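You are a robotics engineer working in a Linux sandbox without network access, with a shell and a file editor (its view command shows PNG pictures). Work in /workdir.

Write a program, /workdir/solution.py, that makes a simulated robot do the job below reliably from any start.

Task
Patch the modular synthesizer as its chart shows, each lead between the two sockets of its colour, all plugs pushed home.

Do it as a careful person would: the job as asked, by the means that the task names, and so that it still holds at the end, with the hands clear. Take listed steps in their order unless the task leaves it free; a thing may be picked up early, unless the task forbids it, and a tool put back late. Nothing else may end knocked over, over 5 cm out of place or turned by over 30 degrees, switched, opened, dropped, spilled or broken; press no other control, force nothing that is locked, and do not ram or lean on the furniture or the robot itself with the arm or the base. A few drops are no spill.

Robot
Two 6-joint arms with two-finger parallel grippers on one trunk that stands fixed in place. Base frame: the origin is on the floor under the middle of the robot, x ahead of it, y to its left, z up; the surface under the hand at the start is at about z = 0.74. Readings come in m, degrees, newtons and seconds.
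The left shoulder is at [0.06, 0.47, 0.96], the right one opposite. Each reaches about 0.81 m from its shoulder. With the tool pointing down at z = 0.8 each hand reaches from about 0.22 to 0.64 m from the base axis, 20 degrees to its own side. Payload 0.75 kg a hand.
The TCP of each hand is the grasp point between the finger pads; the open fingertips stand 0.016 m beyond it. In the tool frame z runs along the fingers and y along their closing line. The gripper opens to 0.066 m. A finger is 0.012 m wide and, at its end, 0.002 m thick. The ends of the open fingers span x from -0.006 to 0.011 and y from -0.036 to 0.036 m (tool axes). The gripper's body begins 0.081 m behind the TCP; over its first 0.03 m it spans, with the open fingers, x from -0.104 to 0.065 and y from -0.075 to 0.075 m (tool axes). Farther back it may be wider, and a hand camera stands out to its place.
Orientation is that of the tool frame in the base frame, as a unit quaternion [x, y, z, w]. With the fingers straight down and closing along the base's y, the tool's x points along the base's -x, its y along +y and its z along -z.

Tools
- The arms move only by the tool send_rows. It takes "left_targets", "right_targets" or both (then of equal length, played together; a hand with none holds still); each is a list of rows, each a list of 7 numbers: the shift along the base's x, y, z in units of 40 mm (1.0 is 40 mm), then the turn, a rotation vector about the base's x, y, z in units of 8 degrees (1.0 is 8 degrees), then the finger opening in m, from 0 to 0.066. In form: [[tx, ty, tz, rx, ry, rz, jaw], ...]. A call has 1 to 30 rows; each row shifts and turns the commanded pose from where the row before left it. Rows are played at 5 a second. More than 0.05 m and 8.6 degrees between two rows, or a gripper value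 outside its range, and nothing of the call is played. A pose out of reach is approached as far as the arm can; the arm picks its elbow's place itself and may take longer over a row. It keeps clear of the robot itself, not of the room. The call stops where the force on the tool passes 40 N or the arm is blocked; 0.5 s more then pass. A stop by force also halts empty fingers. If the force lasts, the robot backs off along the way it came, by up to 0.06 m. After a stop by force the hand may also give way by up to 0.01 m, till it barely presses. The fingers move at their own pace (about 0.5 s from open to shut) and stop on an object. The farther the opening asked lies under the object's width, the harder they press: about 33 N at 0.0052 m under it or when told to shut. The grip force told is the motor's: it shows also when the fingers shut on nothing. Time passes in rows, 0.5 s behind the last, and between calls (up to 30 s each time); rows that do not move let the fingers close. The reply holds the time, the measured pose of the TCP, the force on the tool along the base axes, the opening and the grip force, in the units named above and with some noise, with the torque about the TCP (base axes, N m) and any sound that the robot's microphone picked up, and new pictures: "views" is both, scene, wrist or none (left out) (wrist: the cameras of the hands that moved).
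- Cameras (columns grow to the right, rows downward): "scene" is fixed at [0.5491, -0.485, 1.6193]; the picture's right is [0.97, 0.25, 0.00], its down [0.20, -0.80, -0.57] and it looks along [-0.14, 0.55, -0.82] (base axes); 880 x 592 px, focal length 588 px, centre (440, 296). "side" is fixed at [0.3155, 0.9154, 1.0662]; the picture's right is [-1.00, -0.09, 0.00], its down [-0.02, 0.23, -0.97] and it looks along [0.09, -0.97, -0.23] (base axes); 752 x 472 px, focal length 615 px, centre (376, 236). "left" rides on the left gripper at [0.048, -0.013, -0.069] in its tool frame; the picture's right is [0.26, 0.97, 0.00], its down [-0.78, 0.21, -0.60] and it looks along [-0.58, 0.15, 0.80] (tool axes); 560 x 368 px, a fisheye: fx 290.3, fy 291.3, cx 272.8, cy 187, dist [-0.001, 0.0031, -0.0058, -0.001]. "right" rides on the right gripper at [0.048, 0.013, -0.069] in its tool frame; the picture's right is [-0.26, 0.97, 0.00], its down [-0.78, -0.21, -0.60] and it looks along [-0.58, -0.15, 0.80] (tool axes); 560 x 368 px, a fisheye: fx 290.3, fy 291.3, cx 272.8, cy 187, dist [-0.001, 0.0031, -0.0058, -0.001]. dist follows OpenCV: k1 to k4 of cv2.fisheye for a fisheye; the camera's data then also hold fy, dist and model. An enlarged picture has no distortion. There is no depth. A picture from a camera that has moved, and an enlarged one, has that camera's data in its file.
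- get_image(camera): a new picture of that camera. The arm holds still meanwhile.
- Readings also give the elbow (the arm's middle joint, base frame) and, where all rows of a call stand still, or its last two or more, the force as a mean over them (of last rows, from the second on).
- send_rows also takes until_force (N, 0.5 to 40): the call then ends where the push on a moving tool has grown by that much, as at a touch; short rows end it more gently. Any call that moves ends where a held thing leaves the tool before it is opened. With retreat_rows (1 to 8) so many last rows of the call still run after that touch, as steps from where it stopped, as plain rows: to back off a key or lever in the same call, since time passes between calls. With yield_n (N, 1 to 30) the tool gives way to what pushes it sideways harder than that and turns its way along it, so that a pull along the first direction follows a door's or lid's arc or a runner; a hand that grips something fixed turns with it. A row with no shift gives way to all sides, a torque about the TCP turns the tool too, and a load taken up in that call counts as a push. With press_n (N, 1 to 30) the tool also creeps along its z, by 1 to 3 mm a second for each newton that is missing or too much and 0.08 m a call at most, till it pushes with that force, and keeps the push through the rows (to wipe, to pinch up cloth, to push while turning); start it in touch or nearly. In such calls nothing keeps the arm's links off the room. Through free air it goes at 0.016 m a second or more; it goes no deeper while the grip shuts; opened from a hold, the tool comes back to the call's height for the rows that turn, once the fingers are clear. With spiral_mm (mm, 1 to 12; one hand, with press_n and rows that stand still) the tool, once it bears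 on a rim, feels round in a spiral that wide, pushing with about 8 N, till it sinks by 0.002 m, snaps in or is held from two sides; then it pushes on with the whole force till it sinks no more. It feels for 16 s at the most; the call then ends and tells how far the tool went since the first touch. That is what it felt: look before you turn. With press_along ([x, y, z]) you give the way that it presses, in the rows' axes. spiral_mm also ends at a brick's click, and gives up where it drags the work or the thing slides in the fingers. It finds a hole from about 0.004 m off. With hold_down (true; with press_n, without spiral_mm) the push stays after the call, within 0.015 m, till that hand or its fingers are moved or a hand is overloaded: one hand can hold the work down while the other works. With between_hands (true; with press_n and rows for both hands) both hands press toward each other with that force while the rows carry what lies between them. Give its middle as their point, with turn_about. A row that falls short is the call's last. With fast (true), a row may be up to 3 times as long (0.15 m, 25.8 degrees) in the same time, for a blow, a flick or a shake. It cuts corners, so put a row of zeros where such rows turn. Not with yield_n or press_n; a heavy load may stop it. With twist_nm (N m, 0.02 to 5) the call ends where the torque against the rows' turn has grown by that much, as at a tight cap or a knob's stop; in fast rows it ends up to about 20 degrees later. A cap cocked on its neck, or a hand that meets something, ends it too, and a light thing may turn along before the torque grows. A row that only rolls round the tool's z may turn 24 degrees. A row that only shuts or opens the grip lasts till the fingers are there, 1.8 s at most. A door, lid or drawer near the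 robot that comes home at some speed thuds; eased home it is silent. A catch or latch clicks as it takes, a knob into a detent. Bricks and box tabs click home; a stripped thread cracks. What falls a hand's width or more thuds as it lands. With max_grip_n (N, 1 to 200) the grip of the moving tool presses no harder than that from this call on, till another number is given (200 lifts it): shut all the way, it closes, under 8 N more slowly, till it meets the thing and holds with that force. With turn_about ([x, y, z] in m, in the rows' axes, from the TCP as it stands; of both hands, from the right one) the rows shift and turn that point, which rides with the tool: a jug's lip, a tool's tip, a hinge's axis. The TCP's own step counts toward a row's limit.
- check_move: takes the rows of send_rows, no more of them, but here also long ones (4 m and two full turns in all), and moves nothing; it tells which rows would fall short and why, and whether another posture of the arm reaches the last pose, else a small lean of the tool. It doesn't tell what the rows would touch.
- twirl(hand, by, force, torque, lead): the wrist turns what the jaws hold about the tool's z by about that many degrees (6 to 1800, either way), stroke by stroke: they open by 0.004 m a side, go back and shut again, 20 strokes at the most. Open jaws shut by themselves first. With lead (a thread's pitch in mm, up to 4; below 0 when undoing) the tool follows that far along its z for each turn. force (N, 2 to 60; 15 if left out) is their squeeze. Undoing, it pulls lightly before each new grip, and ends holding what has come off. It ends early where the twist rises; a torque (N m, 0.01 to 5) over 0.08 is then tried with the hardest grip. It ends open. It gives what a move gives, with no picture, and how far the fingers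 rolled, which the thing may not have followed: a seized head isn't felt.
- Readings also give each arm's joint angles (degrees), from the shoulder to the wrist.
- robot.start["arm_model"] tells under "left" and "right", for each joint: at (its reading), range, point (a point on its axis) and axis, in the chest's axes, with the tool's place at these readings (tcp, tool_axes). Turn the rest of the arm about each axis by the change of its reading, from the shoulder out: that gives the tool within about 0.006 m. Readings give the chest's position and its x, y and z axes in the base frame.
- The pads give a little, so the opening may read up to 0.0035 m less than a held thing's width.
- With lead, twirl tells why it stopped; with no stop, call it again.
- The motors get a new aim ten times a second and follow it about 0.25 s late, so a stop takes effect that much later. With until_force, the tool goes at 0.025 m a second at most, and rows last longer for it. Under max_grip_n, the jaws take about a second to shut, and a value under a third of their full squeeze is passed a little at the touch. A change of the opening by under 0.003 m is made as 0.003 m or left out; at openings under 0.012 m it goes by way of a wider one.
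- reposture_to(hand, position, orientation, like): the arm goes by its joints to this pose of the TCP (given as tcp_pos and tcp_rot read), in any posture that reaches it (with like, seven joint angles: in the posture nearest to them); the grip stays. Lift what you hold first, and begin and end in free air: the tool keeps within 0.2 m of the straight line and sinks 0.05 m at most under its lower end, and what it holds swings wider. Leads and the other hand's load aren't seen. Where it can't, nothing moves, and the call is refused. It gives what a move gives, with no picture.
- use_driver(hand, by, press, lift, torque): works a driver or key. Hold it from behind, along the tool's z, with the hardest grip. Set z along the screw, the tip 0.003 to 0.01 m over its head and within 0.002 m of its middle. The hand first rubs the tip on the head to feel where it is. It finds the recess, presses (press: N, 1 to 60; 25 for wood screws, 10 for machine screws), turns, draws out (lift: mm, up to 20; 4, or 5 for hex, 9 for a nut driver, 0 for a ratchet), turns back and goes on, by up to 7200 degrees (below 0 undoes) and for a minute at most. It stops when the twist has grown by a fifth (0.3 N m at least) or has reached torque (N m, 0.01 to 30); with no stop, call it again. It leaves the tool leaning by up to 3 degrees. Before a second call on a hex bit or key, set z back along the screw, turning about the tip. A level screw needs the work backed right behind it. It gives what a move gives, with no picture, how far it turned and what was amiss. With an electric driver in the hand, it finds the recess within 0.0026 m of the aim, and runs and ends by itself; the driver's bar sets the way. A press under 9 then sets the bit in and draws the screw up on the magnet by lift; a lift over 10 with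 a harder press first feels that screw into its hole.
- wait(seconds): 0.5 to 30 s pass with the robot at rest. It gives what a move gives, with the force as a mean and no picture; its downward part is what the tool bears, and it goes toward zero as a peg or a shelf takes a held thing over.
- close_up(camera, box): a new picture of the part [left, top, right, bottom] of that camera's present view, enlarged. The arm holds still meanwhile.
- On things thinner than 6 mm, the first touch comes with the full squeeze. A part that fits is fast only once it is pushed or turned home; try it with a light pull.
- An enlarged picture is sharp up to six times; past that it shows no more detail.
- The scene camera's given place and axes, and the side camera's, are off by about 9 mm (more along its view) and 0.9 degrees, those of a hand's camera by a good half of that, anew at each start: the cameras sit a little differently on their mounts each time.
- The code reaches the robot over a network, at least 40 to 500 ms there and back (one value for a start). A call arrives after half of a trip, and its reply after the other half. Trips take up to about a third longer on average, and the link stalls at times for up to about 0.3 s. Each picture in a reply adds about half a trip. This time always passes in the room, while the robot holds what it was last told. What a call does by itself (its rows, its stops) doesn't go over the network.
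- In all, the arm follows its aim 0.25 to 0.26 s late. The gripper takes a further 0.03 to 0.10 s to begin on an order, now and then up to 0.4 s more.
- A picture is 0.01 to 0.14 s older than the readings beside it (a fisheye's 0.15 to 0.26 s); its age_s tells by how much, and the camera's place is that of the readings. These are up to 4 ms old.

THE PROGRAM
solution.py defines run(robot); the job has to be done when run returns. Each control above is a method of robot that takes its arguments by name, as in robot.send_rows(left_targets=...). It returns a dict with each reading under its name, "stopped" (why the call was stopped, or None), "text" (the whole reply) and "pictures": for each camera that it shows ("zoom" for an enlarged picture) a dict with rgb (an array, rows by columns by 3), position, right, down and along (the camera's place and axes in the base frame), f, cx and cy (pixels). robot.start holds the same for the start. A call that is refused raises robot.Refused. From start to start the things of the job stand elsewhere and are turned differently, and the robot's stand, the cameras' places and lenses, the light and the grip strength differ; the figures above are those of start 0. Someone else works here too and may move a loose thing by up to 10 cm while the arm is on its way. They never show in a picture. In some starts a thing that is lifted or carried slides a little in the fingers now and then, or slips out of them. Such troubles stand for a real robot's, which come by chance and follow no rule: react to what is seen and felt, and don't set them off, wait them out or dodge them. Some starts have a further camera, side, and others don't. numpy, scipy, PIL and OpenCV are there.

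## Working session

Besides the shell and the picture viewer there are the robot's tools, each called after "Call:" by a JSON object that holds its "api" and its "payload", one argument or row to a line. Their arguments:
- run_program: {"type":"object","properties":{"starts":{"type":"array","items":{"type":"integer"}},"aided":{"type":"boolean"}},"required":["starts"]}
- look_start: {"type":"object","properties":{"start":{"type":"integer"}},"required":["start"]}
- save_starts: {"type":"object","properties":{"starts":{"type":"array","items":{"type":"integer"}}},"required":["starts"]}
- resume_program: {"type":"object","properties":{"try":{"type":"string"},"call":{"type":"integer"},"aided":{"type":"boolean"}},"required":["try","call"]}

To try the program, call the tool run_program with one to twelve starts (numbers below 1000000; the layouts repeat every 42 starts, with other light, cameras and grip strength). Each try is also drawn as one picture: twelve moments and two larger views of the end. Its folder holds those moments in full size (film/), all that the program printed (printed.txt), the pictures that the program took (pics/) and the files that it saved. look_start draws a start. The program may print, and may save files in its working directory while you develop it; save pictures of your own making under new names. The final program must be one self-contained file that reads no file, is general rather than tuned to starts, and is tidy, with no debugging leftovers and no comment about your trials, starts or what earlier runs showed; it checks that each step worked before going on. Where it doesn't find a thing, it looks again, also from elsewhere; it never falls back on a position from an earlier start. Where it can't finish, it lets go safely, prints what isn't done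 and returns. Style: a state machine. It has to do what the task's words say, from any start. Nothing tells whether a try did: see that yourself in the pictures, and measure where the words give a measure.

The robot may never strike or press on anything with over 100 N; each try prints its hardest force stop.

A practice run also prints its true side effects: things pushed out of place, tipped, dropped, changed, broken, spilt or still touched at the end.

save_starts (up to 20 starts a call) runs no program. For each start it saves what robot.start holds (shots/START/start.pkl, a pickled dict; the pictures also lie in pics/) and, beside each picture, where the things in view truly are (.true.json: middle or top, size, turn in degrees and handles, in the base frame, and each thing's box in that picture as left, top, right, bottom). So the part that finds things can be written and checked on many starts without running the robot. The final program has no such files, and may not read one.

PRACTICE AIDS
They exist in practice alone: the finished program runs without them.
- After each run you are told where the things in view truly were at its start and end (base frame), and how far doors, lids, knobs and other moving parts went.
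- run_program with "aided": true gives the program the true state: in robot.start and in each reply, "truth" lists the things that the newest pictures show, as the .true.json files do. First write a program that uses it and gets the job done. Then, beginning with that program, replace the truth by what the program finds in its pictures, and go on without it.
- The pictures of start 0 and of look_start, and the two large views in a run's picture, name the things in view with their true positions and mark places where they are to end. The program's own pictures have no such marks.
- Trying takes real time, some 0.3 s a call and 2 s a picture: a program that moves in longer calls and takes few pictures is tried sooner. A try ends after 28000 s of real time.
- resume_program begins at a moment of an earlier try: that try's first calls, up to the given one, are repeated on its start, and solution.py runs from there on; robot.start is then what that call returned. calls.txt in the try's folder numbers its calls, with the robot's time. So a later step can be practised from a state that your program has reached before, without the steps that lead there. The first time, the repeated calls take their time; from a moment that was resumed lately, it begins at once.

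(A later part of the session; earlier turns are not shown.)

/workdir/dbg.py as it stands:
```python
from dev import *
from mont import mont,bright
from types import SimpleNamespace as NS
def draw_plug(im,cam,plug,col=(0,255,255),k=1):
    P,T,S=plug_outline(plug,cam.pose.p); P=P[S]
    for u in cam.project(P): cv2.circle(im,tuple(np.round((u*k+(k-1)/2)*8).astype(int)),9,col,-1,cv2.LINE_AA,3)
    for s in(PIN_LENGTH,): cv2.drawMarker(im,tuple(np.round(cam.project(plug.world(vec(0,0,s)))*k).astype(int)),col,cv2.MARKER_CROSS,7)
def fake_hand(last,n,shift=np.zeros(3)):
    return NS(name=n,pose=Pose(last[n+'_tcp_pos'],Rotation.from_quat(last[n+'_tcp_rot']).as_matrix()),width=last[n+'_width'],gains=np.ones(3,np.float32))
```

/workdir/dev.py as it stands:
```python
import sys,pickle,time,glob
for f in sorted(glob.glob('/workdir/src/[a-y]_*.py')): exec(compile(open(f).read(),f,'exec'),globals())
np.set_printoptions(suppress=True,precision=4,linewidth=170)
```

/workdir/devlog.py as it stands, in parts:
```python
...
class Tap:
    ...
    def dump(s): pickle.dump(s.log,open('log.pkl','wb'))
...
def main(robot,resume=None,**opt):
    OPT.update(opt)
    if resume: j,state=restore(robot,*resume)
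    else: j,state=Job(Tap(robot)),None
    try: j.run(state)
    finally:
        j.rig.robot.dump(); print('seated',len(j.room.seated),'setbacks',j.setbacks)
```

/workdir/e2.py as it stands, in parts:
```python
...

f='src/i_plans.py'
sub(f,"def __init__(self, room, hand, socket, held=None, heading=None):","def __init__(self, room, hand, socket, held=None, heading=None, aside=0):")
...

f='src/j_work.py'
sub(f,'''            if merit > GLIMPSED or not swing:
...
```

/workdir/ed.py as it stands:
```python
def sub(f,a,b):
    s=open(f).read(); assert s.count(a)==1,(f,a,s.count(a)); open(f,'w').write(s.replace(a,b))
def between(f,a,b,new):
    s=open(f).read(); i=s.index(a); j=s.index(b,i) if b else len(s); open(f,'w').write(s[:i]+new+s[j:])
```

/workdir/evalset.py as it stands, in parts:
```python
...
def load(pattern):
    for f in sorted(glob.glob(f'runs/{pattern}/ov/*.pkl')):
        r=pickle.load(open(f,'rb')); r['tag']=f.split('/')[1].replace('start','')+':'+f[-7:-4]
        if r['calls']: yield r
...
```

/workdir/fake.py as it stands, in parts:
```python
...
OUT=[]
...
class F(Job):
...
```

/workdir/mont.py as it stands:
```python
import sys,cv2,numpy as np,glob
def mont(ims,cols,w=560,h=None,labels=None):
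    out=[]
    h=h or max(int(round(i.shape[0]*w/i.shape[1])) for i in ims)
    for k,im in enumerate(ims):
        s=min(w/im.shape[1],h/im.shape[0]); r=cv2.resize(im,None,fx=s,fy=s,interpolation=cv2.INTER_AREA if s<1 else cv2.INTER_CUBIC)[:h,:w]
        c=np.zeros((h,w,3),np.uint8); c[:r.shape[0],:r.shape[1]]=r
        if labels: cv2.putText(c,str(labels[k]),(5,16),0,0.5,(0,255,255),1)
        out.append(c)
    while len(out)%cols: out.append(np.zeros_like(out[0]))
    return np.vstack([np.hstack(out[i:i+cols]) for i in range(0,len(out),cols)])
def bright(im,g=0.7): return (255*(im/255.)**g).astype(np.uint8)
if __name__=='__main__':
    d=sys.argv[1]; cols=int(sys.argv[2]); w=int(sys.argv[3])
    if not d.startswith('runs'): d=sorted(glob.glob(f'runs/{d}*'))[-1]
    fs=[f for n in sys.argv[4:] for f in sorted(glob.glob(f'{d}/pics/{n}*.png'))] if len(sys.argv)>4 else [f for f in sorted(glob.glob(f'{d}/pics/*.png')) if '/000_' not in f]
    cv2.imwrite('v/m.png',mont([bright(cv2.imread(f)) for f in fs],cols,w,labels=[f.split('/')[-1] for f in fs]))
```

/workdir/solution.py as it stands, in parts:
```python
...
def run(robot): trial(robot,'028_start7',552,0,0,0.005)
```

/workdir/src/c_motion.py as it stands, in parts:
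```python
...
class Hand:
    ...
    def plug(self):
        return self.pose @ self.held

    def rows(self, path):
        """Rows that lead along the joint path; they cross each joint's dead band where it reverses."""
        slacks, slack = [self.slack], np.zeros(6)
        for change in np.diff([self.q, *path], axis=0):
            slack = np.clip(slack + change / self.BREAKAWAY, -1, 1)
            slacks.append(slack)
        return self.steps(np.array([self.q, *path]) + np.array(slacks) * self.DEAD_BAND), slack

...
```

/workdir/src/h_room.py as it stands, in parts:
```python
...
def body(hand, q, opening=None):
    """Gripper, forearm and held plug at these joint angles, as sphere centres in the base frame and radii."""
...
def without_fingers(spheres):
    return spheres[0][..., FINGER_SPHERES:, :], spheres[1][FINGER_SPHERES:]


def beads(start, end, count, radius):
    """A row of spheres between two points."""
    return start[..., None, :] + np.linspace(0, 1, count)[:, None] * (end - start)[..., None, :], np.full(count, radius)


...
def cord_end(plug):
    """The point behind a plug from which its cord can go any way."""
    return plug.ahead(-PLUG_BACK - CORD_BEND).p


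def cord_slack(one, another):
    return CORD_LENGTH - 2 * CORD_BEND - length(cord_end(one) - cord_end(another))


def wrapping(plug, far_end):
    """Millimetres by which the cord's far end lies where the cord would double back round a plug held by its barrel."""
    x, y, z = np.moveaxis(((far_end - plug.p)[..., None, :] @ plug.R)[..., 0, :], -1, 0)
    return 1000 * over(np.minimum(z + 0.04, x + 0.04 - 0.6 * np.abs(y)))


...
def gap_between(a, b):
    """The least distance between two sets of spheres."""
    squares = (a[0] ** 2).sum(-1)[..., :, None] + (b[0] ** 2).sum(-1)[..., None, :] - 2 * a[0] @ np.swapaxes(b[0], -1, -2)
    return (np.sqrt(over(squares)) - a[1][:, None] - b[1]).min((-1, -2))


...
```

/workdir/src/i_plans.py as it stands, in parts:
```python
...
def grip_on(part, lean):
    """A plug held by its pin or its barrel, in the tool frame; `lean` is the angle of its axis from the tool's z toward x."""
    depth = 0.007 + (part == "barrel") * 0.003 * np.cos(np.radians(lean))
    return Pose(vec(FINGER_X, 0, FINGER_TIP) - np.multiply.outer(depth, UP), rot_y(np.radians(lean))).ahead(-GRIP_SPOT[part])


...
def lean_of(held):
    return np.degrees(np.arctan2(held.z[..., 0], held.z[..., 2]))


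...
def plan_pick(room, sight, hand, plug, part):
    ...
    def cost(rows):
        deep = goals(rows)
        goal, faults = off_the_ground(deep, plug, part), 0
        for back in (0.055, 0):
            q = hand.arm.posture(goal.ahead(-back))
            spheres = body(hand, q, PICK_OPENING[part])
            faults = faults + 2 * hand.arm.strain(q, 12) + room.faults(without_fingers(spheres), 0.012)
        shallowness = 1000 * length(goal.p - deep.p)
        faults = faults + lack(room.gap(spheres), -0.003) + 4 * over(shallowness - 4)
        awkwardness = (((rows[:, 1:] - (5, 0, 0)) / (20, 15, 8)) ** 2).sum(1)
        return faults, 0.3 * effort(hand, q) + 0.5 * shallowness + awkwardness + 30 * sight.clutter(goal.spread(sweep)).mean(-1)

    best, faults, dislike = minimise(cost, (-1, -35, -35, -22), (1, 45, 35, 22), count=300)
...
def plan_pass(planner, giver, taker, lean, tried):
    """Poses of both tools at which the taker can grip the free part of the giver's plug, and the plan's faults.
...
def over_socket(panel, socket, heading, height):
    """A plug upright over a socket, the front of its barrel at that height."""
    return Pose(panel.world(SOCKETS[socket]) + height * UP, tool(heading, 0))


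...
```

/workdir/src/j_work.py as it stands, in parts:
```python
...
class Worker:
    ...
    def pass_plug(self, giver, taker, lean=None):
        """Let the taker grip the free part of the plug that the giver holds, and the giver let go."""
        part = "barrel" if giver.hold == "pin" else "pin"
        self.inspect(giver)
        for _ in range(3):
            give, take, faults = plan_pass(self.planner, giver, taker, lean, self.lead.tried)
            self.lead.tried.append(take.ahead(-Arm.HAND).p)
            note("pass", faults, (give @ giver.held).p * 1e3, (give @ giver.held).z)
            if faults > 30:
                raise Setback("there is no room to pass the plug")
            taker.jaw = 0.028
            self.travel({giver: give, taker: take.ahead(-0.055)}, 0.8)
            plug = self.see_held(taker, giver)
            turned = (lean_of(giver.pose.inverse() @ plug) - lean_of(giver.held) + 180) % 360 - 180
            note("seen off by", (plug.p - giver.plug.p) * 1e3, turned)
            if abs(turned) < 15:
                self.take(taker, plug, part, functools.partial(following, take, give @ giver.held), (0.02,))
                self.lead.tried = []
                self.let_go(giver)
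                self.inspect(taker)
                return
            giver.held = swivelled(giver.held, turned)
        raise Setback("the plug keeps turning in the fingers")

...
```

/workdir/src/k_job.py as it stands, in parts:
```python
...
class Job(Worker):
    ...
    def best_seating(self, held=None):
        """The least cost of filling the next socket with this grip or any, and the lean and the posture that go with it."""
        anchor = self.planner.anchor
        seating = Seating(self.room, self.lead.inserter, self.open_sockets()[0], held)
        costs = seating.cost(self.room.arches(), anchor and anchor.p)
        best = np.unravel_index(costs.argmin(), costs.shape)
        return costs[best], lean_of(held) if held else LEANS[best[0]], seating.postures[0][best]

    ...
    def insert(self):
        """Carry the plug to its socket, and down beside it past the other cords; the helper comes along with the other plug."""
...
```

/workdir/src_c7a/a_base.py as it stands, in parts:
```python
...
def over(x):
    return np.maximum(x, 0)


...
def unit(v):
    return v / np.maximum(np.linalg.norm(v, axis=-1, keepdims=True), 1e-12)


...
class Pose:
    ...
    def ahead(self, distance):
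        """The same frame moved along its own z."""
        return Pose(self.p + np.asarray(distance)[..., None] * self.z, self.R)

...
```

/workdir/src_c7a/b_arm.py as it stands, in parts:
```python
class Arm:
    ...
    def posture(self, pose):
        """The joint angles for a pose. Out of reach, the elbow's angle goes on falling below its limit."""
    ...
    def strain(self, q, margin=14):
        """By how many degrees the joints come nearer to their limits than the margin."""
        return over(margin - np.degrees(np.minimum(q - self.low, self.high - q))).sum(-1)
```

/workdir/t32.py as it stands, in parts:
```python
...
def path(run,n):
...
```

```bash
cd /workdir && cat > t52.py <<'E'
from fake import *
import fake
J=F(0,np.random.default_rng(0)); fake.J=J
def step(s,state):
    try: return state()
    except Setback as e:
        print(state.__name__,e); pickle.dump((J.planner,J.lead.inserter.name,J.best_seating()[1]),open('t52.pkl','wb')); raise SystemExit
F.step=step
try: J.run()
finally: print(' '.join(OUT))
E
python3 t52.py; cat > t53.py <<'E'
from dbg import *
planner,name,lean=pickle.load(open('t52.pkl','rb')); taker=[h for h in planner.hands if h.name==name][0]; giver=[h for h in planner.hands if h.name!=name][0]
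print(lean,lean_of(giver.held),giver.held.p,planner.anchor.p,planner.room.seated)
room,anchor=planner.room,planner.anchor
for k in range(4):
    give,take,faults=plan_pass(planner,giver,taker,lean,[]); plug=take@grip_on('barrel',lean)
    qg,qt=giver.arm.posture(give),taker.arm.posture(take); giving,taking=body(giver,qg),body(taker,qt,0.028); way=unit(cord_end(anchor)-cord_end(plug))
    view=beads((take@taker.mount).p,plug.ahead(-0.015).p,6,0.004)
    print(f'{faults:.0f}',plug.p,plug.z,'strain',giver.arm.strain(qg),taker.arm.strain(qt),'room',room.faults(giving,.02),room.faults(taking,.02),'gap',gap_between(without_fingers(giving),taking),gap_between(giving,without_fingers(taking)),'view',gap_between(view,giving),'slack',cord_slack(plug,anchor),'way',way@plug.R[:,0],wrapping(plug,cord_end(anchor)))
E
python3 t53.py
```

```text
hand_over there is no room to pass the plug

   white rbarrel>r 10@54/0 31@41/0 
   purple lpin>r 20@121/24 32@53/0 
   pink lpin>r:8 30@93/12 pass:49
27.0 47.9915168459223 [-0.0104  0.      0.0011] [ 0.4963 -0.1389  0.816 ] {(1, 0): 'white', (3, 1): 'white', (2, 0): 'purple', (3, 2): 'purple', (3, 0): 'pink'}
44 [ 0.5092 -0.147   1.0227] [ 0.9544 -0.1741 -0.2424] strain 44.032970122966745 0.0 room 0.0 0.0 gap 0.021581698714994046 0.021581698714994046 view 0.05849469268020174 slack 0.031906639332543674 way -0.4505031502191887 0.0
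46 [ 0.4836 -0.1813  1.0042] [ 0.9606 -0.1441 -0.2375] strain 46.43348349886068 0.0 room 0.0 0.0 gap 0.020300036000935186 0.020300036000935186 view 0.06040641429231811 slack 0.035336437362515766 way -0.622526551312246 0.0
51 [ 0.3374 -0.1804  0.8991] [-0.3672 -0.0517 -0.9287] strain 0.0 0.0 room 0.0 0.0 gap -0.005305110163360757 -0.005305110163360757 view 0.012135892314093816 slack 0.035989991598434884 way -0.8091049029852773 0.0
51 [ 0.3264 -0.131   0.9001] [-0.5273  0.1919 -0.8277] strain 0.0 0.0 room 0.0 0.0 gap -0.005309514608655808 -0.005309514608655808 view 0.012135892314093816 slack 0.0430479289601772 way -0.7119325716321229 0.0
```

```bash
cd /workdir && cat > t53.py <<'E'
from dbg import *
planner,name,lean=pickle.load(open('t52.pkl','rb')); taker=[h for h in planner.hands if h.name==name][0]; giver=[h for h in planner.hands if h.name!=name][0]
for sock in [(3,0),(1,1),(4,2)]:
  planner.anchor=over_socket(planner.room.panel,sock,0,0)
  print(sock,end=' ')
  for l in (45,55,60,65,70,90,110,125,140,-45,-55,-60,-65,-70,-90,-110,-125,-140):
    giver.held=grip_on('pin',l); print(f'{l}:{plan_pass(planner,giver,taker,lean,[])[2]:.0f}',end=' ',flush=True)
  print()
E
python3 t53.py; grep -h -A12 ' pick ' runs/028*/notes.txt | grep held | awk '{print $(NF-2), $NF}' | awk '$2<8{print int($1)}' | sort -n | tr '\n' ' '
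```

```text
(3, 0) 45:47 55:28 60:8 65:0 70:0 90:0 110:0 125:0 140:0 -45:2 -55:0 -60:0 -65:0 -70:0 -90:0 -110:0 -125:0 -140:0 
(1, 1) 45:64 55:28 60:9 65:0 70:0 90:0 110:0 125:0 140:0 -45:0 -55:0 -60:0 -65:0 -70:0 -90:0 -110:0 -125:0 -140:0 
(4, 2) 45:47 55:28 60:9 65:0 70:0 90:0 110:0 125:0 140:0 -45:0 -55:0 -60:0 -65:0 -70:0 -90:0 -110:0 -125:0 -140:0 
-93 -92 -91 -91 -91 -90 -90 -88 -87 -86 -82 -79 -78 -78 -40 67 71 84 87 90 97 
```

```bash
cd /workdir && cat > e3.py <<'E'
from ed import *
f='src/i_plans.py'
sub(f,'''        awkwardness = (((rows[:, 1:] - (5, 0, 0)) / (20, 15, 8)) ** 2).sum(1)
''','''        awkwardness = (((rows[:, 1:] - (5, 0, 0)) / (20, 15, 8)) ** 2).sum(1)
        awkwardness += (part == "pin") * (rows[:, 0] >= 0) * 0.5 * over(rows[:, 1] - 20)  # the barrel would be hard to get at
''')
f='src/j_work.py'
sub(f,'''            self.lead.tried.append(take.ahead(-Arm.HAND).p)
''','''            if faults > 20 and part == "barrel":
                give, take, faults = plan_pass(self.planner, giver, taker, 80, self.lead.tried)
            self.lead.tried.append(take.ahead(-Arm.HAND).p)
''')
E
python3 e3.py; cat > solution.py <<'E'
import sys; sys.path.insert(0,'/workdir')
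from devlog import *
def run(robot): main(robot,peek=('push_home',),stop=lambda j,n:j.setbacks>11)
E
cp solution.py stub.py
(python3 fake.py 0 1 v > f0.txt 2>&1 & python3 fake.py 4 5 v > f1.txt 2>&1; wait; cat f0.txt f1.txt); rm -rf src_c9a; cp -r src src_c9a
```

```text
0 [ 0.45 -0.08] 14 83s 
   white rbarrel>r 10@54/0 31@41/0 
   purple lpin>r 20@121/24 32@53/0 
   pink lpin>r:8 30@93/12 travel:10 41@45/0 
   orange rbarrel>r 42@58/0 21@-50/24 
   red lbarrel>l 00@-44/0 11@-35/12 
   yellow rpin>l 12@-54/0 01@-70/24 
   blue lbarrel>l 22@-11/12 02@-50/24
4 [ 0.5  -0.04] 14 71s 
   purple lpin>r 20@51/0 32@43/0 
   white rbarrel>r 10@14/0 31@115/24 travel:5 
   pink lpin>r 30@91/12 41@56/0 
   orange rbarrel>r 21@-17/24 42@45/0 
   red lbarrel>l 11@-39/12 00@-53/0 
   yellow rpin>l 12@-55/0 01@-66/24 
   blue lpin>r 02@9/24 22@13/12
```

Call:
{"api": "run_program", "payload": {
  "starts": [9,10,11,12,13,14,15,17,18,19,20,21]
}}

```text
start 9: the program ran to its end; ended at 1342 s after 784 calls; force stops 0; side effects: none; picture: runs/032_start9/film.png
truly, at the start (base frame, m): red synthesizer lead middle [0.3, 0.334, 0.743]; red synthesizer plug middle [0.271, 0.236, 0.747], turned 30.0 degrees; red synthesizer plug middle [0.311, 0.233, 0.747], turned 147.0 degrees; yellow synthesizer lead middle [0.228, -0.339, 0.743]; yellow synthesizer plug middle [0.236, -0.237, 0.747], turned 76.0 degrees; yellow synthesizer plug middle [0.274, -0.248, 0.747], turned 28.0 degrees; blue synthesizer lead middle [0.392, 0.29, 0.743]; blue synthesizer plug middle [0.358, 0.194, 0.747], turned 27.0 degrees; blue synthesizer plug middle [0.397, 0.188, 0.747], turned 144.0 degrees; white synthesizer lead middle [0.356, -0.361, 0.743]; white synthesizer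 plug middle [0.38, -0.262, 0.747], turned 102.0 degrees; white synthesizer plug middle [0.416, -0.279, 0.747], turned 31.0 degrees; purple synthesizer lead middle [0.457, 0.285, 0.743]; purple synthesizer plug middle [0.437, 0.185, 0.747], turned 23.0 degrees; purple synthesizer plug middle [0.477, 0.185, 0.747], turned 156.0 degrees; orange synthesizer lead middle [0.551, -0.362, 0.743]
truly, at the end (base frame, m): red synthesizer lead middle [0.407, 0.056, 0.917]; red synthesizer plug middle [0.382, 0.029, 0.821], turned 95.0 degrees; red synthesizer plug middle [0.43, 0.087, 0.821], turned -30.0 degrees; yellow synthesizer lead middle [0.377, 0.029, 0.904]; yellow synthesizer plug middle [0.33, 0.026, 0.821], turned 74.0 degrees; yellow synthesizer plug middle [0.378, 0.083, 0.821], turned -135.0 degrees; blue synthesizer lead middle [0.299, 0.017, 0.865]; blue synthesizer plug middle [0.334, -0.028, 0.821], turned 91.0 degrees; blue synthesizer plug middle [0.326, 0.08, 0.821], turned -46.0 degrees; white synthesizer lead middle [0.399, -0.004, 0.858]; white synthesizer plug middle [0.434, 0.033, 0.821], turned -93.0 degrees; white synthesizer plug middle [0.389, -0.078, 0.821], turned 70.0 degrees; purple synthesizer lead middle [0.389, -0.031, 0.862]; purple synthesizer plug middle [0.337, -0.082, 0.821], turned -37.0 degrees; purple synthesizer plug middle [0.438, -0.021, 0.821], turned 90.0 degrees; orange synthesizer lead middle [0.366, -0.074, 0.913]
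catch: the left hand does not get at the barrel
All leads are patched.
seated 14 setbacks 1

start 10: the program ran to its end; ended at 1466 s after 827 calls; force stops 1, the hardest at 40 N; side effects: none; picture: runs/032_start10/film.png
truly, at the start (base frame, m): red synthesizer lead middle [0.279, 0.272, 0.743]; red synthesizer plug middle [0.285, 0.17, 0.747], turned 50.0 degrees; red synthesizer plug middle [0.324, 0.18, 0.747], turned 167.0 degrees; yellow synthesizer lead middle [0.33, -0.381, 0.743]; yellow synthesizer plug middle [0.33, -0.279, 0.747], turned 115.0 degrees; yellow synthesizer plug middle [0.37, -0.286, 0.747], turned 44.0 degrees; blue synthesizer lead middle [0.388, 0.299, 0.743]; blue synthesizer plug middle [0.394, 0.198, 0.747], turned 50.0 degrees; blue synthesizer plug middle [0.432, 0.208, 0.747], turned 167.0 degrees; white synthesizer lead middle [0.446, -0.371, 0.743]; white synthesizer plug middle [0.426, -0.271, 0.747], turned 30.0 degrees; white synthesizer plug middle [0.466, -0.271, 0.747], turned 15.0 degrees; purple synthesizer lead middle [0.485, 0.299, 0.743]; purple synthesizer plug middle [0.495, 0.198, 0.747], turned 52.0 degrees; purple synthesizer plug middle [0.533, 0.209, 0.747], turned 169.0 degrees; orange synthesizer lead middle [0.515, -0.37, 0.743]
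truly, at the end (base frame, m): red synthesizer lead middle [0.461, 0.024, 0.917]; red synthesizer plug middle [0.475, 0.063, 0.821], turned 100.0 degrees; red synthesizer plug middle [0.423, 0.008, 0.821], turned -90.0 degrees; yellow synthesizer lead middle [0.395, 0.018, 0.91]; yellow synthesizer plug middle [0.423, 0.063, 0.821], turned 20.0 degrees; yellow synthesizer plug middle [0.371, 0.008, 0.821], turned 142.0 degrees; blue synthesizer lead middle [0.358, 0.016, 0.855]; blue synthesizer plug middle [0.371, 0.063, 0.821], turned -29.0 degrees; blue synthesizer plug middle [0.371, -0.046, 0.821], turned 66.0 degrees; white synthesizer lead middle [0.434, -0.038, 0.86]; white synthesizer plug middle [0.475, 0.009, 0.821], turned -132.0 degrees; white synthesizer plug middle [0.423, -0.1, 0.821], turned 43.0 degrees; purple synthesizer lead middle [0.428, -0.066, 0.912]; purple synthesizer plug middle [0.475, -0.046, 0.821], turned 169.0 degrees; purple synthesizer plug middle [0.371, -0.1, 0.821], turned -74.0 degrees; orange synthesizer lead middle [0.4, -0.099, 0.917]
catch: the left hand does not get at the barrel
push_home: stopped in row 4 (left hand): the force on the tool passed its limit at 40 N (the readings are from after the stop); the commanded pose is now the measured one
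catch: the left hand does not get at the barrel
All leads are patched.
seated 14 setbacks 3

start 11: the program ran to its end; ended at 1316 s after 788 calls; force stops 0; side effects: none; picture: runs/032_start11/film.png
truly, at the start (base frame, m): red synthesizer lead middle [0.335, 0.351, 0.745]; red synthesizer plug middle [0.267, 0.271, 0.747], turned 149.0 degrees; red synthesizer plug middle [0.305, 0.256, 0.747], turned 156.0 degrees; yellow synthesizer lead middle [0.32, -0.324, 0.743]; yellow synthesizer plug middle [0.296, -0.225, 0.747], turned 129.0 degrees; yellow synthesizer plug middle [0.336, -0.223, 0.747], turned 58.0 degrees; blue synthesizer lead middle [0.384, 0.36, 0.745]; blue synthesizer plug middle [0.365, 0.262, 0.747], turned 0.0 degrees; blue synthesizer plug middle [0.399, 0.258, 0.747], turned -1.0 degrees; white synthesizer lead middle [0.415, -0.345, 0.743]; white synthesizer plug middle [0.405, -0.243, 0.747], turned 121.0 degrees; white synthesizer plug middle [0.445, -0.247, 0.747], turned 50.0 degrees; purple synthesizer lead middle [0.469, 0.339, 0.743]; purple synthesizer plug middle [0.452, 0.239, 0.747], turned 37.0 degrees; purple synthesizer plug middle [0.492, 0.24, 0.747], turned 154.0 degrees; orange synthesizer lead middle [0.514, -0.309, 0.743]
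truly, at the end (base frame, m): red synthesizer lead middle [0.4, 0.087, 0.914]; red synthesizer plug middle [0.422, 0.131, 0.821], turned 64.0 degrees; red synthesizer plug middle [0.365, 0.082, 0.821], turned 19.0 degrees; yellow synthesizer lead middle [0.361, 0.104, 0.914]; yellow synthesizer plug middle [0.314, 0.087, 0.821], turned 65.0 degrees; yellow synthesizer plug middle [0.37, 0.136, 0.821], turned -16.0 degrees; blue synthesizer lead middle [0.334, 0.077, 0.907]; blue synthesizer plug middle [0.309, 0.033, 0.821], turned 78.0 degrees; blue synthesizer plug middle [0.318, 0.141, 0.821], turned 170.0 degrees; white synthesizer lead middle [0.407, 0.021, 0.862]; white synthesizer plug middle [0.356, -0.025, 0.821], turned 51.0 degrees; white synthesizer plug middle [0.417, 0.078, 0.821], turned -129.0 degrees; purple synthesizer lead middle [0.356, 0.024, 0.881]; purple synthesizer plug middle [0.304, -0.02, 0.821], turned -20.0 degrees; purple synthesizer plug middle [0.412, 0.024, 0.821], turned 74.0 degrees; orange synthesizer lead middle [0.32, -0.016, 0.915]
All leads are patched.
seated 14 setbacks 0

start 12: the program ran to its end; ended at 1489 s after 880 calls; force stops 3, the hardest at 40 N; side effects: none; picture: runs/032_start12/film.png
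truly, at the start (base frame, m): red synthesizer lead middle [0.275, 0.294, 0.743]; red synthesizer plug middle [0.286, 0.193, 0.747], turned 115.0 degrees; red synthesizer plug middle [0.324, 0.205, 0.747], turned 176.0 degrees; yellow synthesizer lead middle [0.335, -0.245, 0.743]; yellow synthesizer plug middle [0.316, -0.144, 0.747], turned 126.0 degrees; yellow synthesizer plug middle [0.356, -0.145, 0.747], turned 55.0 degrees; blue synthesizer lead middle [0.408, 0.339, 0.743]; blue synthesizer plug middle [0.393, 0.238, 0.747], turned 38.0 degrees; blue synthesizer plug middle [0.433, 0.24, 0.747], turned 155.0 degrees; white synthesizer lead middle [0.426, -0.314, 0.743]; white synthesizer plug middle [0.417, -0.212, 0.747], turned 120.0 degrees; white synthesizer plug middle [0.456, -0.217, 0.747], turned 49.0 degrees; purple synthesizer lead middle [0.488, 0.318, 0.743]; purple synthesizer plug middle [0.477, 0.216, 0.747], turned 40.0 degrees; purple synthesizer plug middle [0.517, 0.22, 0.747], turned 157.0 degrees; orange synthesizer lead middle [0.546, -0.342, 0.743]
truly, at the end (base frame, m): red synthesizer lead middle [0.502, 0.078, 0.861]; red synthesizer plug middle [0.526, 0.114, 0.821], turned -30.0 degrees; red synthesizer plug middle [0.471, 0.063, 0.821], turned -25.0 degrees; yellow synthesizer lead middle [0.438, 0.097, 0.919]; yellow synthesizer plug middle [0.474, 0.117, 0.821], turned -116.0 degrees; yellow synthesizer plug middle [0.419, 0.065, 0.821], turned 87.0 degrees; blue synthesizer lead middle [0.421, 0.065, 0.913]; blue synthesizer plug middle [0.417, 0.012, 0.821], turned 93.0 degrees; blue synthesizer plug middle [0.422, 0.119, 0.821], turned 21.0 degrees; white synthesizer lead middle [0.51, -0.007, 0.902]; white synthesizer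 plug middle [0.523, 0.06, 0.821], turned 47.0 degrees; white synthesizer plug middle [0.466, -0.045, 0.821], turned -177.0 degrees; purple synthesizer lead middle [0.475, -0.057, 0.884]; purple synthesizer plug middle [0.414, -0.042, 0.821], turned -6.0 degrees; purple synthesizer plug middle [0.52, 0.006, 0.821], turned 123.0 degrees; orange synthesizer lead middle [0.468, -0.064, 0.892]
push_home: stopped in row 14 (left hand): the force on the tool passed its limit at 40 N (the readings are from after the stop); the commanded pose is now the measured one
push_home: stopped in row 13 (left hand): the force on the tool passed its limit at 40 N (the readings are from after the stop); the commanded pose is now the measured one
push_home: stopped in row 13 (left hand): the force on the tool passed its limit at 40 N (the readings are from after the stop); the commanded pose is now the measured one
catch: the left hand does not get at the barrel
catch: the left hand does not get at the barrel
catch: the hanging plug cannot be seen
catch: the hanging plug cannot be seen
All leads are patched.
seated 14 setbacks 7

start 13: the program ran to its end; ended at 1414 s after 784 calls; force stops 2, the hardest at 40 N; side effects: none; picture: runs/032_start13/film.png
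truly, at the start (base frame, m): red synthesizer lead middle [0.299, 0.321, 0.743]; red synthesizer plug middle [0.247, 0.234, 0.747], turned 18.0 degrees; red synthesizer plug middle [0.273, 0.225, 0.747], turned -5.0 degrees; yellow synthesizer lead middle [0.229, -0.244, 0.743]; yellow synthesizer plug middle [0.274, -0.153, 0.747], turned -22.0 degrees; yellow synthesizer plug middle [0.306, -0.177, 0.747], turned -22.0 degrees; blue synthesizer lead middle [0.371, 0.313, 0.744]; blue synthesizer plug middle [0.343, 0.215, 0.747], turned 174.0 degrees; blue synthesizer plug middle [0.379, 0.212, 0.747], turned 174.0 degrees; white synthesizer lead middle [0.443, -0.322, 0.743]; white synthesizer plug middle [0.395, -0.232, 0.747], turned 143.0 degrees; white synthesizer plug middle [0.434, -0.22, 0.747], turned 72.0 degrees; purple synthesizer lead middle [0.414, 0.357, 0.743]; purple synthesizer plug middle [0.415, 0.255, 0.747], turned 58.0 degrees; purple synthesizer plug middle [0.454, 0.263, 0.747], turned 171.0 degrees; orange synthesizer lead middle [0.526, -0.309, 0.743]
truly, at the end (base frame, m): red synthesizer lead middle [0.471, 0.077, 0.918]; red synthesizer plug middle [0.494, 0.116, 0.821], turned 44.0 degrees; red synthesizer plug middle [0.441, 0.063, 0.821], turned 73.0 degrees; yellow synthesizer lead middle [0.444, 0.091, 0.89]; yellow synthesizer plug middle [0.441, 0.116, 0.821], turned -108.0 degrees; yellow synthesizer plug middle [0.389, 0.063, 0.821], turned 101.0 degrees; blue synthesizer lead middle [0.399, 0.065, 0.916]; blue synthesizer plug middle [0.388, 0.009, 0.821], turned 108.0 degrees; blue synthesizer plug middle [0.39, 0.117, 0.821], turned -34.0 degrees; white synthesizer lead middle [0.443, 0.015, 0.906]; white synthesizer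 plug middle [0.493, 0.062, 0.822], turned -96.0 degrees; white synthesizer plug middle [0.44, -0.045, 0.822], turned 83.0 degrees; purple synthesizer lead middle [0.436, 0.001, 0.897]; purple synthesizer plug middle [0.388, -0.045, 0.821], turned 115.0 degrees; purple synthesizer plug middle [0.492, 0.008, 0.821], turned 84.0 degrees; orange synthesizer lead middle [0.435, -0.058, 0.87]
hand_over: the left hand did not arrive
hand_over: stopped in row 5 (left hand): the force on the tool passed its limit at 40 N (the readings are from after the stop); the commanded pose is now the measured one
push_home: stopped in row 13 (right hand): the force on the tool passed its limit at 40 N (the readings are from after the stop); the commanded pose is now the measured one
All leads are patched.
seated 14 setbacks 3

start 14: the program ran to its end; ended at 1563 s after 933 calls; force stops 2, the hardest at 40 N; side effects: none; picture: runs/032_start14/film.png
truly, at the start (base frame, m): red synthesizer lead middle [0.311, 0.275, 0.743]; red synthesizer plug middle [0.291, 0.175, 0.747], turned 35.0 degrees; red synthesizer plug middle [0.331, 0.175, 0.747], turned 152.0 degrees; yellow synthesizer lead middle [0.391, -0.329, 0.743]; yellow synthesizer plug middle [0.353, -0.235, 0.747], turned 137.0 degrees; yellow synthesizer plug middle [0.392, -0.227, 0.747], turned 66.0 degrees; blue synthesizer lead middle [0.38, 0.341, 0.743]; blue synthesizer plug middle [0.392, 0.24, 0.747], turned 53.0 degrees; blue synthesizer plug middle [0.43, 0.252, 0.747], turned 170.0 degrees; white synthesizer lead middle [0.501, -0.312, 0.743]; white synthesizer plug middle [0.447, -0.226, 0.747], turned 147.0 degrees; white synthesizer plug middle [0.484, -0.212, 0.747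], turned 77.0 degrees; purple synthesizer lead middle [0.484, 0.366, 0.743]; purple synthesizer plug middle [0.49, 0.264, 0.747], turned 50.0 degrees; purple synthesizer plug middle [0.529, 0.274, 0.747], turned 167.0 degrees; orange synthesizer lead middle [0.572, -0.315, 0.743]
truly, at the end (base frame, m): red synthesizer lead middle [0.464, 0.1, 0.852]; red synthesizer plug middle [0.454, 0.074, 0.821], turned 56.0 degrees; red synthesizer plug middle [0.51, 0.124, 0.821], turned 47.0 degrees; yellow synthesizer lead middle [0.43, 0.102, 0.92]; yellow synthesizer plug middle [0.459, 0.128, 0.821], turned -115.0 degrees; yellow synthesizer plug middle [0.402, 0.078, 0.821], turned 108.0 degrees; blue synthesizer lead middle [0.406, 0.098, 0.887]; blue synthesizer plug middle [0.398, 0.025, 0.821], turned 150.0 degrees; blue synthesizer plug middle [0.407, 0.132, 0.821], turned 161.0 degrees; white synthesizer lead middle [0.46, 0.023, 0.86]; white synthesizer plug middle [0.506, 0.07, 0.821], turned -95.0 degrees; white synthesizer plug middle [0.445, -0.033, 0.821], turned 70.0 degrees; purple synthesizer lead middle [0.433, 0.015, 0.851]; purple synthesizer plug middle [0.393, -0.029, 0.821], turned -54.0 degrees; purple synthesizer plug middle [0.501, 0.016, 0.821], turned 75.0 degrees; orange synthesizer lead middle [0.409, -0.023, 0.916]
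find_hole: the pin does not find the hole
push_home: stopped in row 13 (right hand): the force on the tool passed its limit at 40 N (the readings are from after the stop); the commanded pose is now the measured one
pick: the left hand does not get at the barrel
hand_over: the left hand does not get at the barrel
hand_over: stopped in row 12 (left hand): the force on the tool passed its limit at 40 N (the readings are from after the stop); the commanded pose is now the measured one
hand_over: the plug slipped out of the right hand
All leads are patched.
seated 14 setbacks 6

start 15: the program ran to its end; ended at 1421 s after 792 calls; force stops 4, the hardest at 40 N; side effects: none; picture: runs/032_start15/film.png
truly, at the start (base frame, m): red synthesizer lead middle [0.314, 0.253, 0.743]; red synthesizer plug middle [0.309, 0.151, 0.747], turned 44.0 degrees; red synthesizer plug middle [0.349, 0.157, 0.747], turned 161.0 degrees; yellow synthesizer lead middle [0.338, -0.328, 0.743]; yellow synthesizer plug middle [0.324, -0.227, 0.747], turned 123.0 degrees; yellow synthesizer plug middle [0.364, -0.229, 0.747], turned 52.0 degrees; blue synthesizer lead middle [0.427, 0.305, 0.743]; blue synthesizer plug middle [0.398, 0.207, 0.747], turned 30.0 degrees; blue synthesizer plug middle [0.438, 0.203, 0.747], turned 147.0 degrees; white synthesizer lead middle [0.417, -0.332, 0.743]; white synthesizer plug middle [0.408, -0.231, 0.747], turned 120.0 degrees; white synthesizer plug middle [0.447, -0.235, 0.747], turned 50.0 degrees; purple synthesizer lead middle [0.492, 0.319, 0.743]; purple synthesizer plug middle [0.481, 0.218, 0.747], turned 41.0 degrees; purple synthesizer plug middle [0.52, 0.221, 0.747], turned 157.0 degrees; orange synthesizer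 lead middle [0.579, -0.358, 0.743]
truly, at the end (base frame, m): red synthesizer lead middle [0.496, 0.034, 0.857]; red synthesizer plug middle [0.478, 0.027, 0.821], turned 48.0 degrees; red synthesizer plug middle [0.529, 0.083, 0.821], turned 75.0 degrees; yellow synthesizer lead middle [0.48, 0.031, 0.903]; yellow synthesizer plug middle [0.426, 0.026, 0.821], turned 54.0 degrees; yellow synthesizer plug middle [0.477, 0.081, 0.821], turned -86.0 degrees; blue synthesizer lead middle [0.45, 0.033, 0.906]; blue synthesizer plug middle [0.427, -0.028, 0.821], turned 137.0 degrees; blue synthesizer plug middle [0.424, 0.08, 0.821], turned -32.0 degrees; white synthesizer lead middle [0.477, -0.038, 0.876]; white synthesizer plug middle [0.53, 0.029, 0.821], turned -160.0 degrees; white synthesizer plug middle [0.481, -0.081, 0.821], turned 84.0 degrees; purple synthesizer lead middle [0.466, -0.028, 0.848]; purple synthesizer plug middle [0.429, -0.083, 0.821], turned -91.0 degrees; purple synthesizer plug middle [0.532, -0.026, 0.821], turned 69.0 degrees; orange synthesizer lead middle [0.44, -0.068, 0.857]
push_home: stopped in row 14 (left hand): the force on the tool passed its limit at 40 N (the readings are from after the stop); the commanded pose is now the measured one
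push_home: stopped in row 13 (right hand): the force on the tool passed its limit at 40 N (the readings are from after the stop); the commanded pose is now the measured one
find_hole: another cord lies under the plug
insert: the plug has shifted in the fingers
push_home: stopped in row 13 (right hand): the force on the tool passed its limit at 40 N (the readings are from after the stop); the commanded pose is now the measured one
push_home: stopped in row 14 (left hand): the force on the tool passed its limit at 40 N (the readings are from after the stop); the commanded pose is now the measured one
All leads are patched.
seated 14 setbacks 6

start 17: the program ran to its end; ended at 1837 s after 1148 calls; force stops 1, the hardest at 40 N; side effects: none; picture: runs/032_start17/film.png
truly, at the start (base frame, m): red synthesizer lead middle [0.327, 0.323, 0.743]; red synthesizer plug middle [0.311, 0.222, 0.747], turned 38.0 degrees; red synthesizer plug middle [0.351, 0.224, 0.747], turned 155.0 degrees; yellow synthesizer lead middle [0.292, -0.302, 0.743]; yellow synthesizer plug middle [0.327, -0.206, 0.747], turned 95.0 degrees; yellow synthesizer plug middle [0.361, -0.227, 0.747], turned 24.0 degrees; blue synthesizer lead middle [0.417, 0.342, 0.743]; blue synthesizer plug middle [0.385, 0.245, 0.747], turned 29.0 degrees; blue synthesizer plug middle [0.425, 0.24, 0.747], turned 146.0 degrees; white synthesizer lead middle [0.49, -0.326, 0.743]; white synthesizer plug middle [0.431, -0.244, 0.747], turned 151.0 degrees; white synthesizer plug middle [0.467, -0.227, 0.747], turned 80.0 degrees; purple synthesizer lead middle [0.524, 0.333, 0.748]; purple synthesizer plug middle [0.473, 0.245, 0.747], turned 161.0 degrees; purple synthesizer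 plug middle [0.508, 0.233, 0.747], turned 175.0 degrees; orange synthesizer lead middle [0.566, -0.3, 0.743]
truly, at the end (base frame, m): red synthesizer lead middle [0.496, 0.114, 0.919]; red synthesizer plug middle [0.52, 0.14, 0.821], turned -168.0 degrees; red synthesizer plug middle [0.471, 0.083, 0.821], turned 26.0 degrees; yellow synthesizer lead middle [0.433, 0.125, 0.917]; yellow synthesizer plug middle [0.468, 0.137, 0.821], turned -177.0 degrees; yellow synthesizer plug middle [0.419, 0.08, 0.821], turned 67.0 degrees; blue synthesizer lead middle [0.413, 0.08, 0.909]; blue synthesizer plug middle [0.423, 0.026, 0.821], turned 164.0 degrees; blue synthesizer plug middle [0.416, 0.134, 0.821], turned 2.0 degrees; white synthesizer lead middle [0.48, 0.038, 0.902]; white synthesizer plug middle [0.523, 0.086, 0.821], turned -87.0 degrees; white synthesizer plug middle [0.477, -0.025, 0.821], turned 92.0 degrees; purple synthesizer lead middle [0.478, -0.025, 0.869]; purple synthesizer plug middle [0.426, -0.028, 0.821], turned -14.0 degrees; purple synthesizer plug middle [0.526, 0.032, 0.821], turned 92.0 degrees; orange synthesizer lead middle [0.438, -0.022, 0.916]
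find_hole: the right hand cannot reach its aim
find_hole: the pin does not find the hole
find_hole: another cord lies under the plug
find_hole: another cord lies under the plug
push_home: stopped in row 13 (left hand): the force on the tool passed its limit at 40 N (the readings are from after the stop); the commanded pose is now the measured one
catch: the left hand does not get at the barrel
catch: the left hand does not get at the barrel
catch: the left hand does not get at the barrel
catch: the left hand does not get at the barrel
All leads are patched.
seated 14 setbacks 9

start 18: the program ran to its end; ended at 1529 s after 913 calls; force stops 0; side effects: none; picture: runs/032_start18/film.png
truly, at the start (base frame, m): red synthesizer lead middle [0.271, 0.219, 0.743]; red synthesizer plug middle [0.29, 0.119, 0.747], turned -173.0 degrees; red synthesizer plug middle [0.327, 0.134, 0.747], turned -172.0 degrees; yellow synthesizer lead middle [0.363, -0.422, 0.743]; yellow synthesizer plug middle [0.316, -0.331, 0.747], turned 142.0 degrees; yellow synthesizer plug middle [0.355, -0.32, 0.747], turned 71.0 degrees; blue synthesizer lead middle [0.467, 0.23, 0.745]; blue synthesizer plug middle [0.394, 0.162, 0.747], turned -34.0 degrees; blue synthesizer plug middle [0.43, 0.131, 0.747], turned -29.0 degrees; white synthesizer lead middle [0.484, -0.444, 0.743]; white synthesizer plug middle [0.447, -0.348, 0.747], turned 136.0 degrees; white synthesizer plug middle [0.487, -0.342, 0.747], turned 65.0 degrees; purple synthesizer lead middle [0.503, 0.236, 0.744]; purple synthesizer plug middle [0.508, 0.137, 0.747], turned -25.0 degrees; purple synthesizer plug middle [0.523, 0.138, 0.747], turned 5.0 degrees; orange synthesizer lead middle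 [0.55, -0.391, 0.743]
truly, at the end (base frame, m): red synthesizer lead middle [0.458, -0.004, 0.918]; red synthesizer plug middle [0.433, -0.035, 0.821], turned 79.0 degrees; red synthesizer plug middle [0.483, 0.021, 0.821], turned -30.0 degrees; yellow synthesizer lead middle [0.396, -0.01, 0.919]; yellow synthesizer plug middle [0.431, 0.019, 0.821], turned -126.0 degrees; yellow synthesizer plug middle [0.381, -0.037, 0.821], turned 141.0 degrees; blue synthesizer lead middle [0.382, -0.014, 0.873]; blue synthesizer plug middle [0.379, 0.017, 0.821], turned -67.0 degrees; blue synthesizer plug middle [0.383, -0.091, 0.821], turned 58.0 degrees; white synthesizer lead middle [0.436, -0.078, 0.861]; white synthesizer plug middle [0.437, -0.143, 0.821], turned -165.0 degrees; white synthesizer plug middle [0.485, -0.033, 0.821], turned 91.0 degrees; purple synthesizer lead middle [0.435, -0.098, 0.901]; purple synthesizer plug middle [0.487, -0.087, 0.821], turned 167.0 degrees; purple synthesizer plug middle [0.385, -0.145, 0.821], turned -109.0 degrees; orange synthesizer lead middle [0.384, -0.148, 0.875]
pick: the left hand does not get at the pin
catch: the right hand missed the barrel
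find_hole: another cord lies under the plug
find_hole: another cord lies under the plug
find_hole: another cord lies under the plug
All leads are patched.
seated 14 setbacks 5

start 19: the program ran to its end; ended at 1474 s after 870 calls; force stops 3, the hardest at 40 N; side effects: none; picture: runs/032_start19/film.png
truly, at the start (base frame, m): red synthesizer lead middle [0.254, 0.269, 0.743]; red synthesizer plug middle [0.232, 0.17, 0.747], turned 34.0 degrees; red synthesizer plug middle [0.272, 0.169, 0.747], turned 151.0 degrees; yellow synthesizer lead middle [0.237, -0.305, 0.743]; yellow synthesizer plug middle [0.231, -0.203, 0.747], turned 118.0 degrees; yellow synthesizer plug middle [0.271, -0.209, 0.747], turned 47.0 degrees; blue synthesizer lead middle [0.351, 0.373, 0.743]; blue synthesizer plug middle [0.322, 0.275, 0.747], turned 30.0 degrees; blue synthesizer plug middle [0.362, 0.272, 0.747], turned 147.0 degrees; white synthesizer lead middle [0.394, -0.292, 0.743]; white synthesizer plug middle [0.378, -0.191, 0.747], turned 124.0 degrees; white synthesizer plug middle [0.418, -0.193, 0.747], turned 54.0 degrees; purple synthesizer lead middle [0.441, 0.328, 0.743]; purple synthesizer plug middle [0.436, 0.226, 0.747], turned 44.0 degrees; purple synthesizer plug middle [0.475, 0.232, 0.747], turned 161.0 degrees; orange synthesizer lead middle [0.495, -0.291, 0.743]
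truly, at the end (base frame, m): red synthesizer lead middle [0.435, 0.096, 0.919]; red synthesizer plug middle [0.463, 0.129, 0.821], turned 64.0 degrees; red synthesizer plug middle [0.408, 0.078, 0.821], turned 56.0 degrees; yellow synthesizer lead middle [0.381, 0.114, 0.92]; yellow synthesizer plug middle [0.411, 0.132, 0.821], turned -149.0 degrees; yellow synthesizer plug middle [0.356, 0.081, 0.821], turned 69.0 degrees; blue synthesizer lead middle [0.359, 0.076, 0.917]; blue synthesizer plug middle [0.354, 0.027, 0.821], turned 78.0 degrees; blue synthesizer plug middle [0.359, 0.135, 0.821], turned -68.0 degrees; white synthesizer lead middle [0.413, 0.021, 0.856]; white synthesizer plug middle [0.46, 0.075, 0.821], turned -110.0 degrees; white synthesizer plug middle [0.403, -0.03, 0.821], turned 35.0 degrees; purple synthesizer lead middle [0.395, 0.01, 0.856]; purple synthesizer plug middle [0.351, -0.027, 0.821], turned -10.0 degrees; purple synthesizer plug middle [0.457, 0.022, 0.821], turned 97.0 degrees; orange synthesizer lead middle [0.362, -0.02, 0.915]
pick: the white plug is not where it was expected
push_home: the plug has not snapped home
push_home: stopped in row 7 (left hand): the force on the tool passed its limit at 40 N (the readings are from after the stop); the commanded pose is now the measured one
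push_home: stopped in row 7 (left hand): the force on the tool passed its limit at 40 N (the readings are from after the stop); the commanded pose is now the measured one
catch: the left hand missed the barrel
pick: stopped in row 1 (right hand): the force on the tool passed its limit at 40 N (the readings are from after the stop); the commanded pose is now the measured one
All leads are patched.
seated 14 setbacks 6

start 20: the program ran to its end; ended at 1349 s after 781 calls; force stops 0; side effects: none; picture: runs/032_start20/film.png
truly, at the start (base frame, m): red synthesizer lead middle [0.284, 0.232, 0.743]; red synthesizer plug middle [0.262, 0.133, 0.747], turned 34.0 degrees; red synthesizer plug middle [0.302, 0.132, 0.747], turned 151.0 degrees; yellow synthesizer lead middle [0.321, -0.404, 0.743]; yellow synthesizer plug middle [0.253, -0.328, 0.747], turned 156.0 degrees; yellow synthesizer plug middle [0.288, -0.308, 0.747], turned 86.0 degrees; blue synthesizer lead middle [0.345, 0.228, 0.743]; blue synthesizer plug middle [0.358, 0.127, 0.747], turned 54.0 degrees; blue synthesizer plug middle [0.396, 0.14, 0.747], turned 171.0 degrees; white synthesizer lead middle [0.433, -0.419, 0.743]; white synthesizer plug middle [0.396, -0.324, 0.747], turned 136.0 degrees; white synthesizer plug middle [0.436, -0.317, 0.747], turned 65.0 degrees; purple synthesizer lead middle [0.477, 0.229, 0.743]; purple synthesizer plug middle [0.451, 0.13, 0.747], turned 32.0 degrees; purple synthesizer plug middle [0.491, 0.128, 0.747], turned 149.0 degrees; orange synthesizer lead middle [0.527, -0.38, 0.743]
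truly, at the end (base frame, m): red synthesizer lead middle [0.407, 0.001, 0.919]; red synthesizer plug middle [0.437, 0.03, 0.821], turned -165.0 degrees; red synthesizer plug middle [0.386, -0.025, 0.821], turned 102.0 degrees; yellow synthesizer lead middle [0.395, -0.015, 0.886]; yellow synthesizer plug middle [0.334, -0.026, 0.821], turned 39.0 degrees; yellow synthesizer plug middle [0.385, 0.03, 0.821], turned -162.0 degrees; blue synthesizer lead middle [0.342, -0.03, 0.914]; blue synthesizer plug middle [0.335, -0.08, 0.821], turned 107.0 degrees; blue synthesizer plug middle [0.332, 0.029, 0.821], turned -101.0 degrees; white synthesizer lead middle [0.382, -0.07, 0.853]; white synthesizer plug middle [0.388, -0.133, 0.821], turned -71.0 degrees; white synthesizer plug middle [0.438, -0.024, 0.821], turned 35.0 degrees; purple synthesizer lead middle [0.389, -0.139, 0.86]; purple synthesizer plug middle [0.336, -0.134, 0.821], turned -14.0 degrees; purple synthesizer plug middle [0.439, -0.078, 0.821], turned 116.0 degrees; orange synthesizer lead middle [0.354, -0.126, 0.909]
All leads are patched.
seated 14 setbacks 0

start 21: the program ran to its end; ended at 1408 s after 751 calls; force stops 3, the hardest at 40 N; side effects: sy white b is still touched; sy white lead is still touched; picture: runs/032_start21/film.png
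truly, at the start (base frame, m): red synthesizer lead middle [0.275, 0.356, 0.743]; red synthesizer plug middle [0.243, 0.259, 0.747], turned 29.0 degrees; red synthesizer plug middle [0.282, 0.254, 0.747], turned 145.0 degrees; yellow synthesizer lead middle [0.264, -0.318, 0.743]; yellow synthesizer plug middle [0.253, -0.217, 0.747], turned 121.0 degrees; yellow synthesizer plug middle [0.293, -0.22, 0.747], turned 51.0 degrees; blue synthesizer lead middle [0.376, 0.359, 0.743]; blue synthesizer plug middle [0.36, 0.258, 0.747], turned 38.0 degrees; blue synthesizer plug middle [0.4, 0.26, 0.747], turned 155.0 degrees; white synthesizer lead middle [0.346, -0.282, 0.743]; white synthesizer plug middle [0.361, -0.181, 0.747], turned 107.0 degrees; white synthesizer plug middle [0.398, -0.194, 0.747], turned 36.0 degrees; purple synthesizer lead middle [0.477, 0.352, 0.743]; purple synthesizer plug middle [0.443, 0.256, 0.747], turned 27.0 degrees; purple synthesizer plug middle [0.483, 0.25, 0.747], turned 144.0 degrees; orange synthesizer lead middle [0.507, -0.292, 0.743]
truly, at the end (base frame, m): red synthesizer lead middle [0.373, 0.1, 0.918]; red synthesizer plug middle [0.347, 0.073, 0.821], turned 78.0 degrees; red synthesizer plug middle [0.397, 0.128, 0.821], turned 8.0 degrees; yellow synthesizer lead middle [0.323, 0.078, 0.905]; yellow synthesizer plug middle [0.346, 0.127, 0.821], turned 22.0 degrees; yellow synthesizer plug middle [0.295, 0.072, 0.821], turned 88.0 degrees; blue synthesizer lead middle [0.318, 0.071, 0.907]; blue synthesizer plug middle [0.296, 0.018, 0.821], turned 106.0 degrees; blue synthesizer plug middle [0.294, 0.126, 0.821], turned -39.0 degrees; white synthesizer lead middle [0.453, 0.096, 0.945]; white synthesizer plug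 middle [0.399, 0.074, 0.821], turned 131.0 degrees; white synthesizer plug middle [0.451, 0.127, 0.991], turned -150.0 degrees; purple synthesizer lead middle [0.477, 0.352, 0.743]; purple synthesizer plug middle [0.443, 0.256, 0.747], turned 27.0 degrees; purple synthesizer plug middle [0.483, 0.25, 0.747], turned 144.0 degrees; orange synthesizer lead middle [0.354, -0.054, 0.889]
pick: the white plug is not where it was expected
hand_back: the plug in the right hand cannot be seen
hand_back: the left hand missed the pin
hand_back: the left hand missed the pin
hand_back: the plug in the right hand cannot be seen
pick: stopped in row 1 (right hand): the force on the tool passed its limit at 40 N (the readings are from after the stop); the commanded pose is now the measured one
hand_back: the plug in the right hand cannot be seen
hand_back: the plug in the right hand cannot be seen
hand_back: the left hand missed the pin
hand_back: the left hand missed the pin
push_home: stopped in row 14 (right hand): the force on the tool passed its limit at 40 N (the readings are from after the stop); the commanded pose is now the measured one
insert: stopped in row 15 (right hand): the force on the tool passed its limit at 40 N (the readings are from after the stop); the commanded pose is now the measured one
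seated 9 setbacks 12
```

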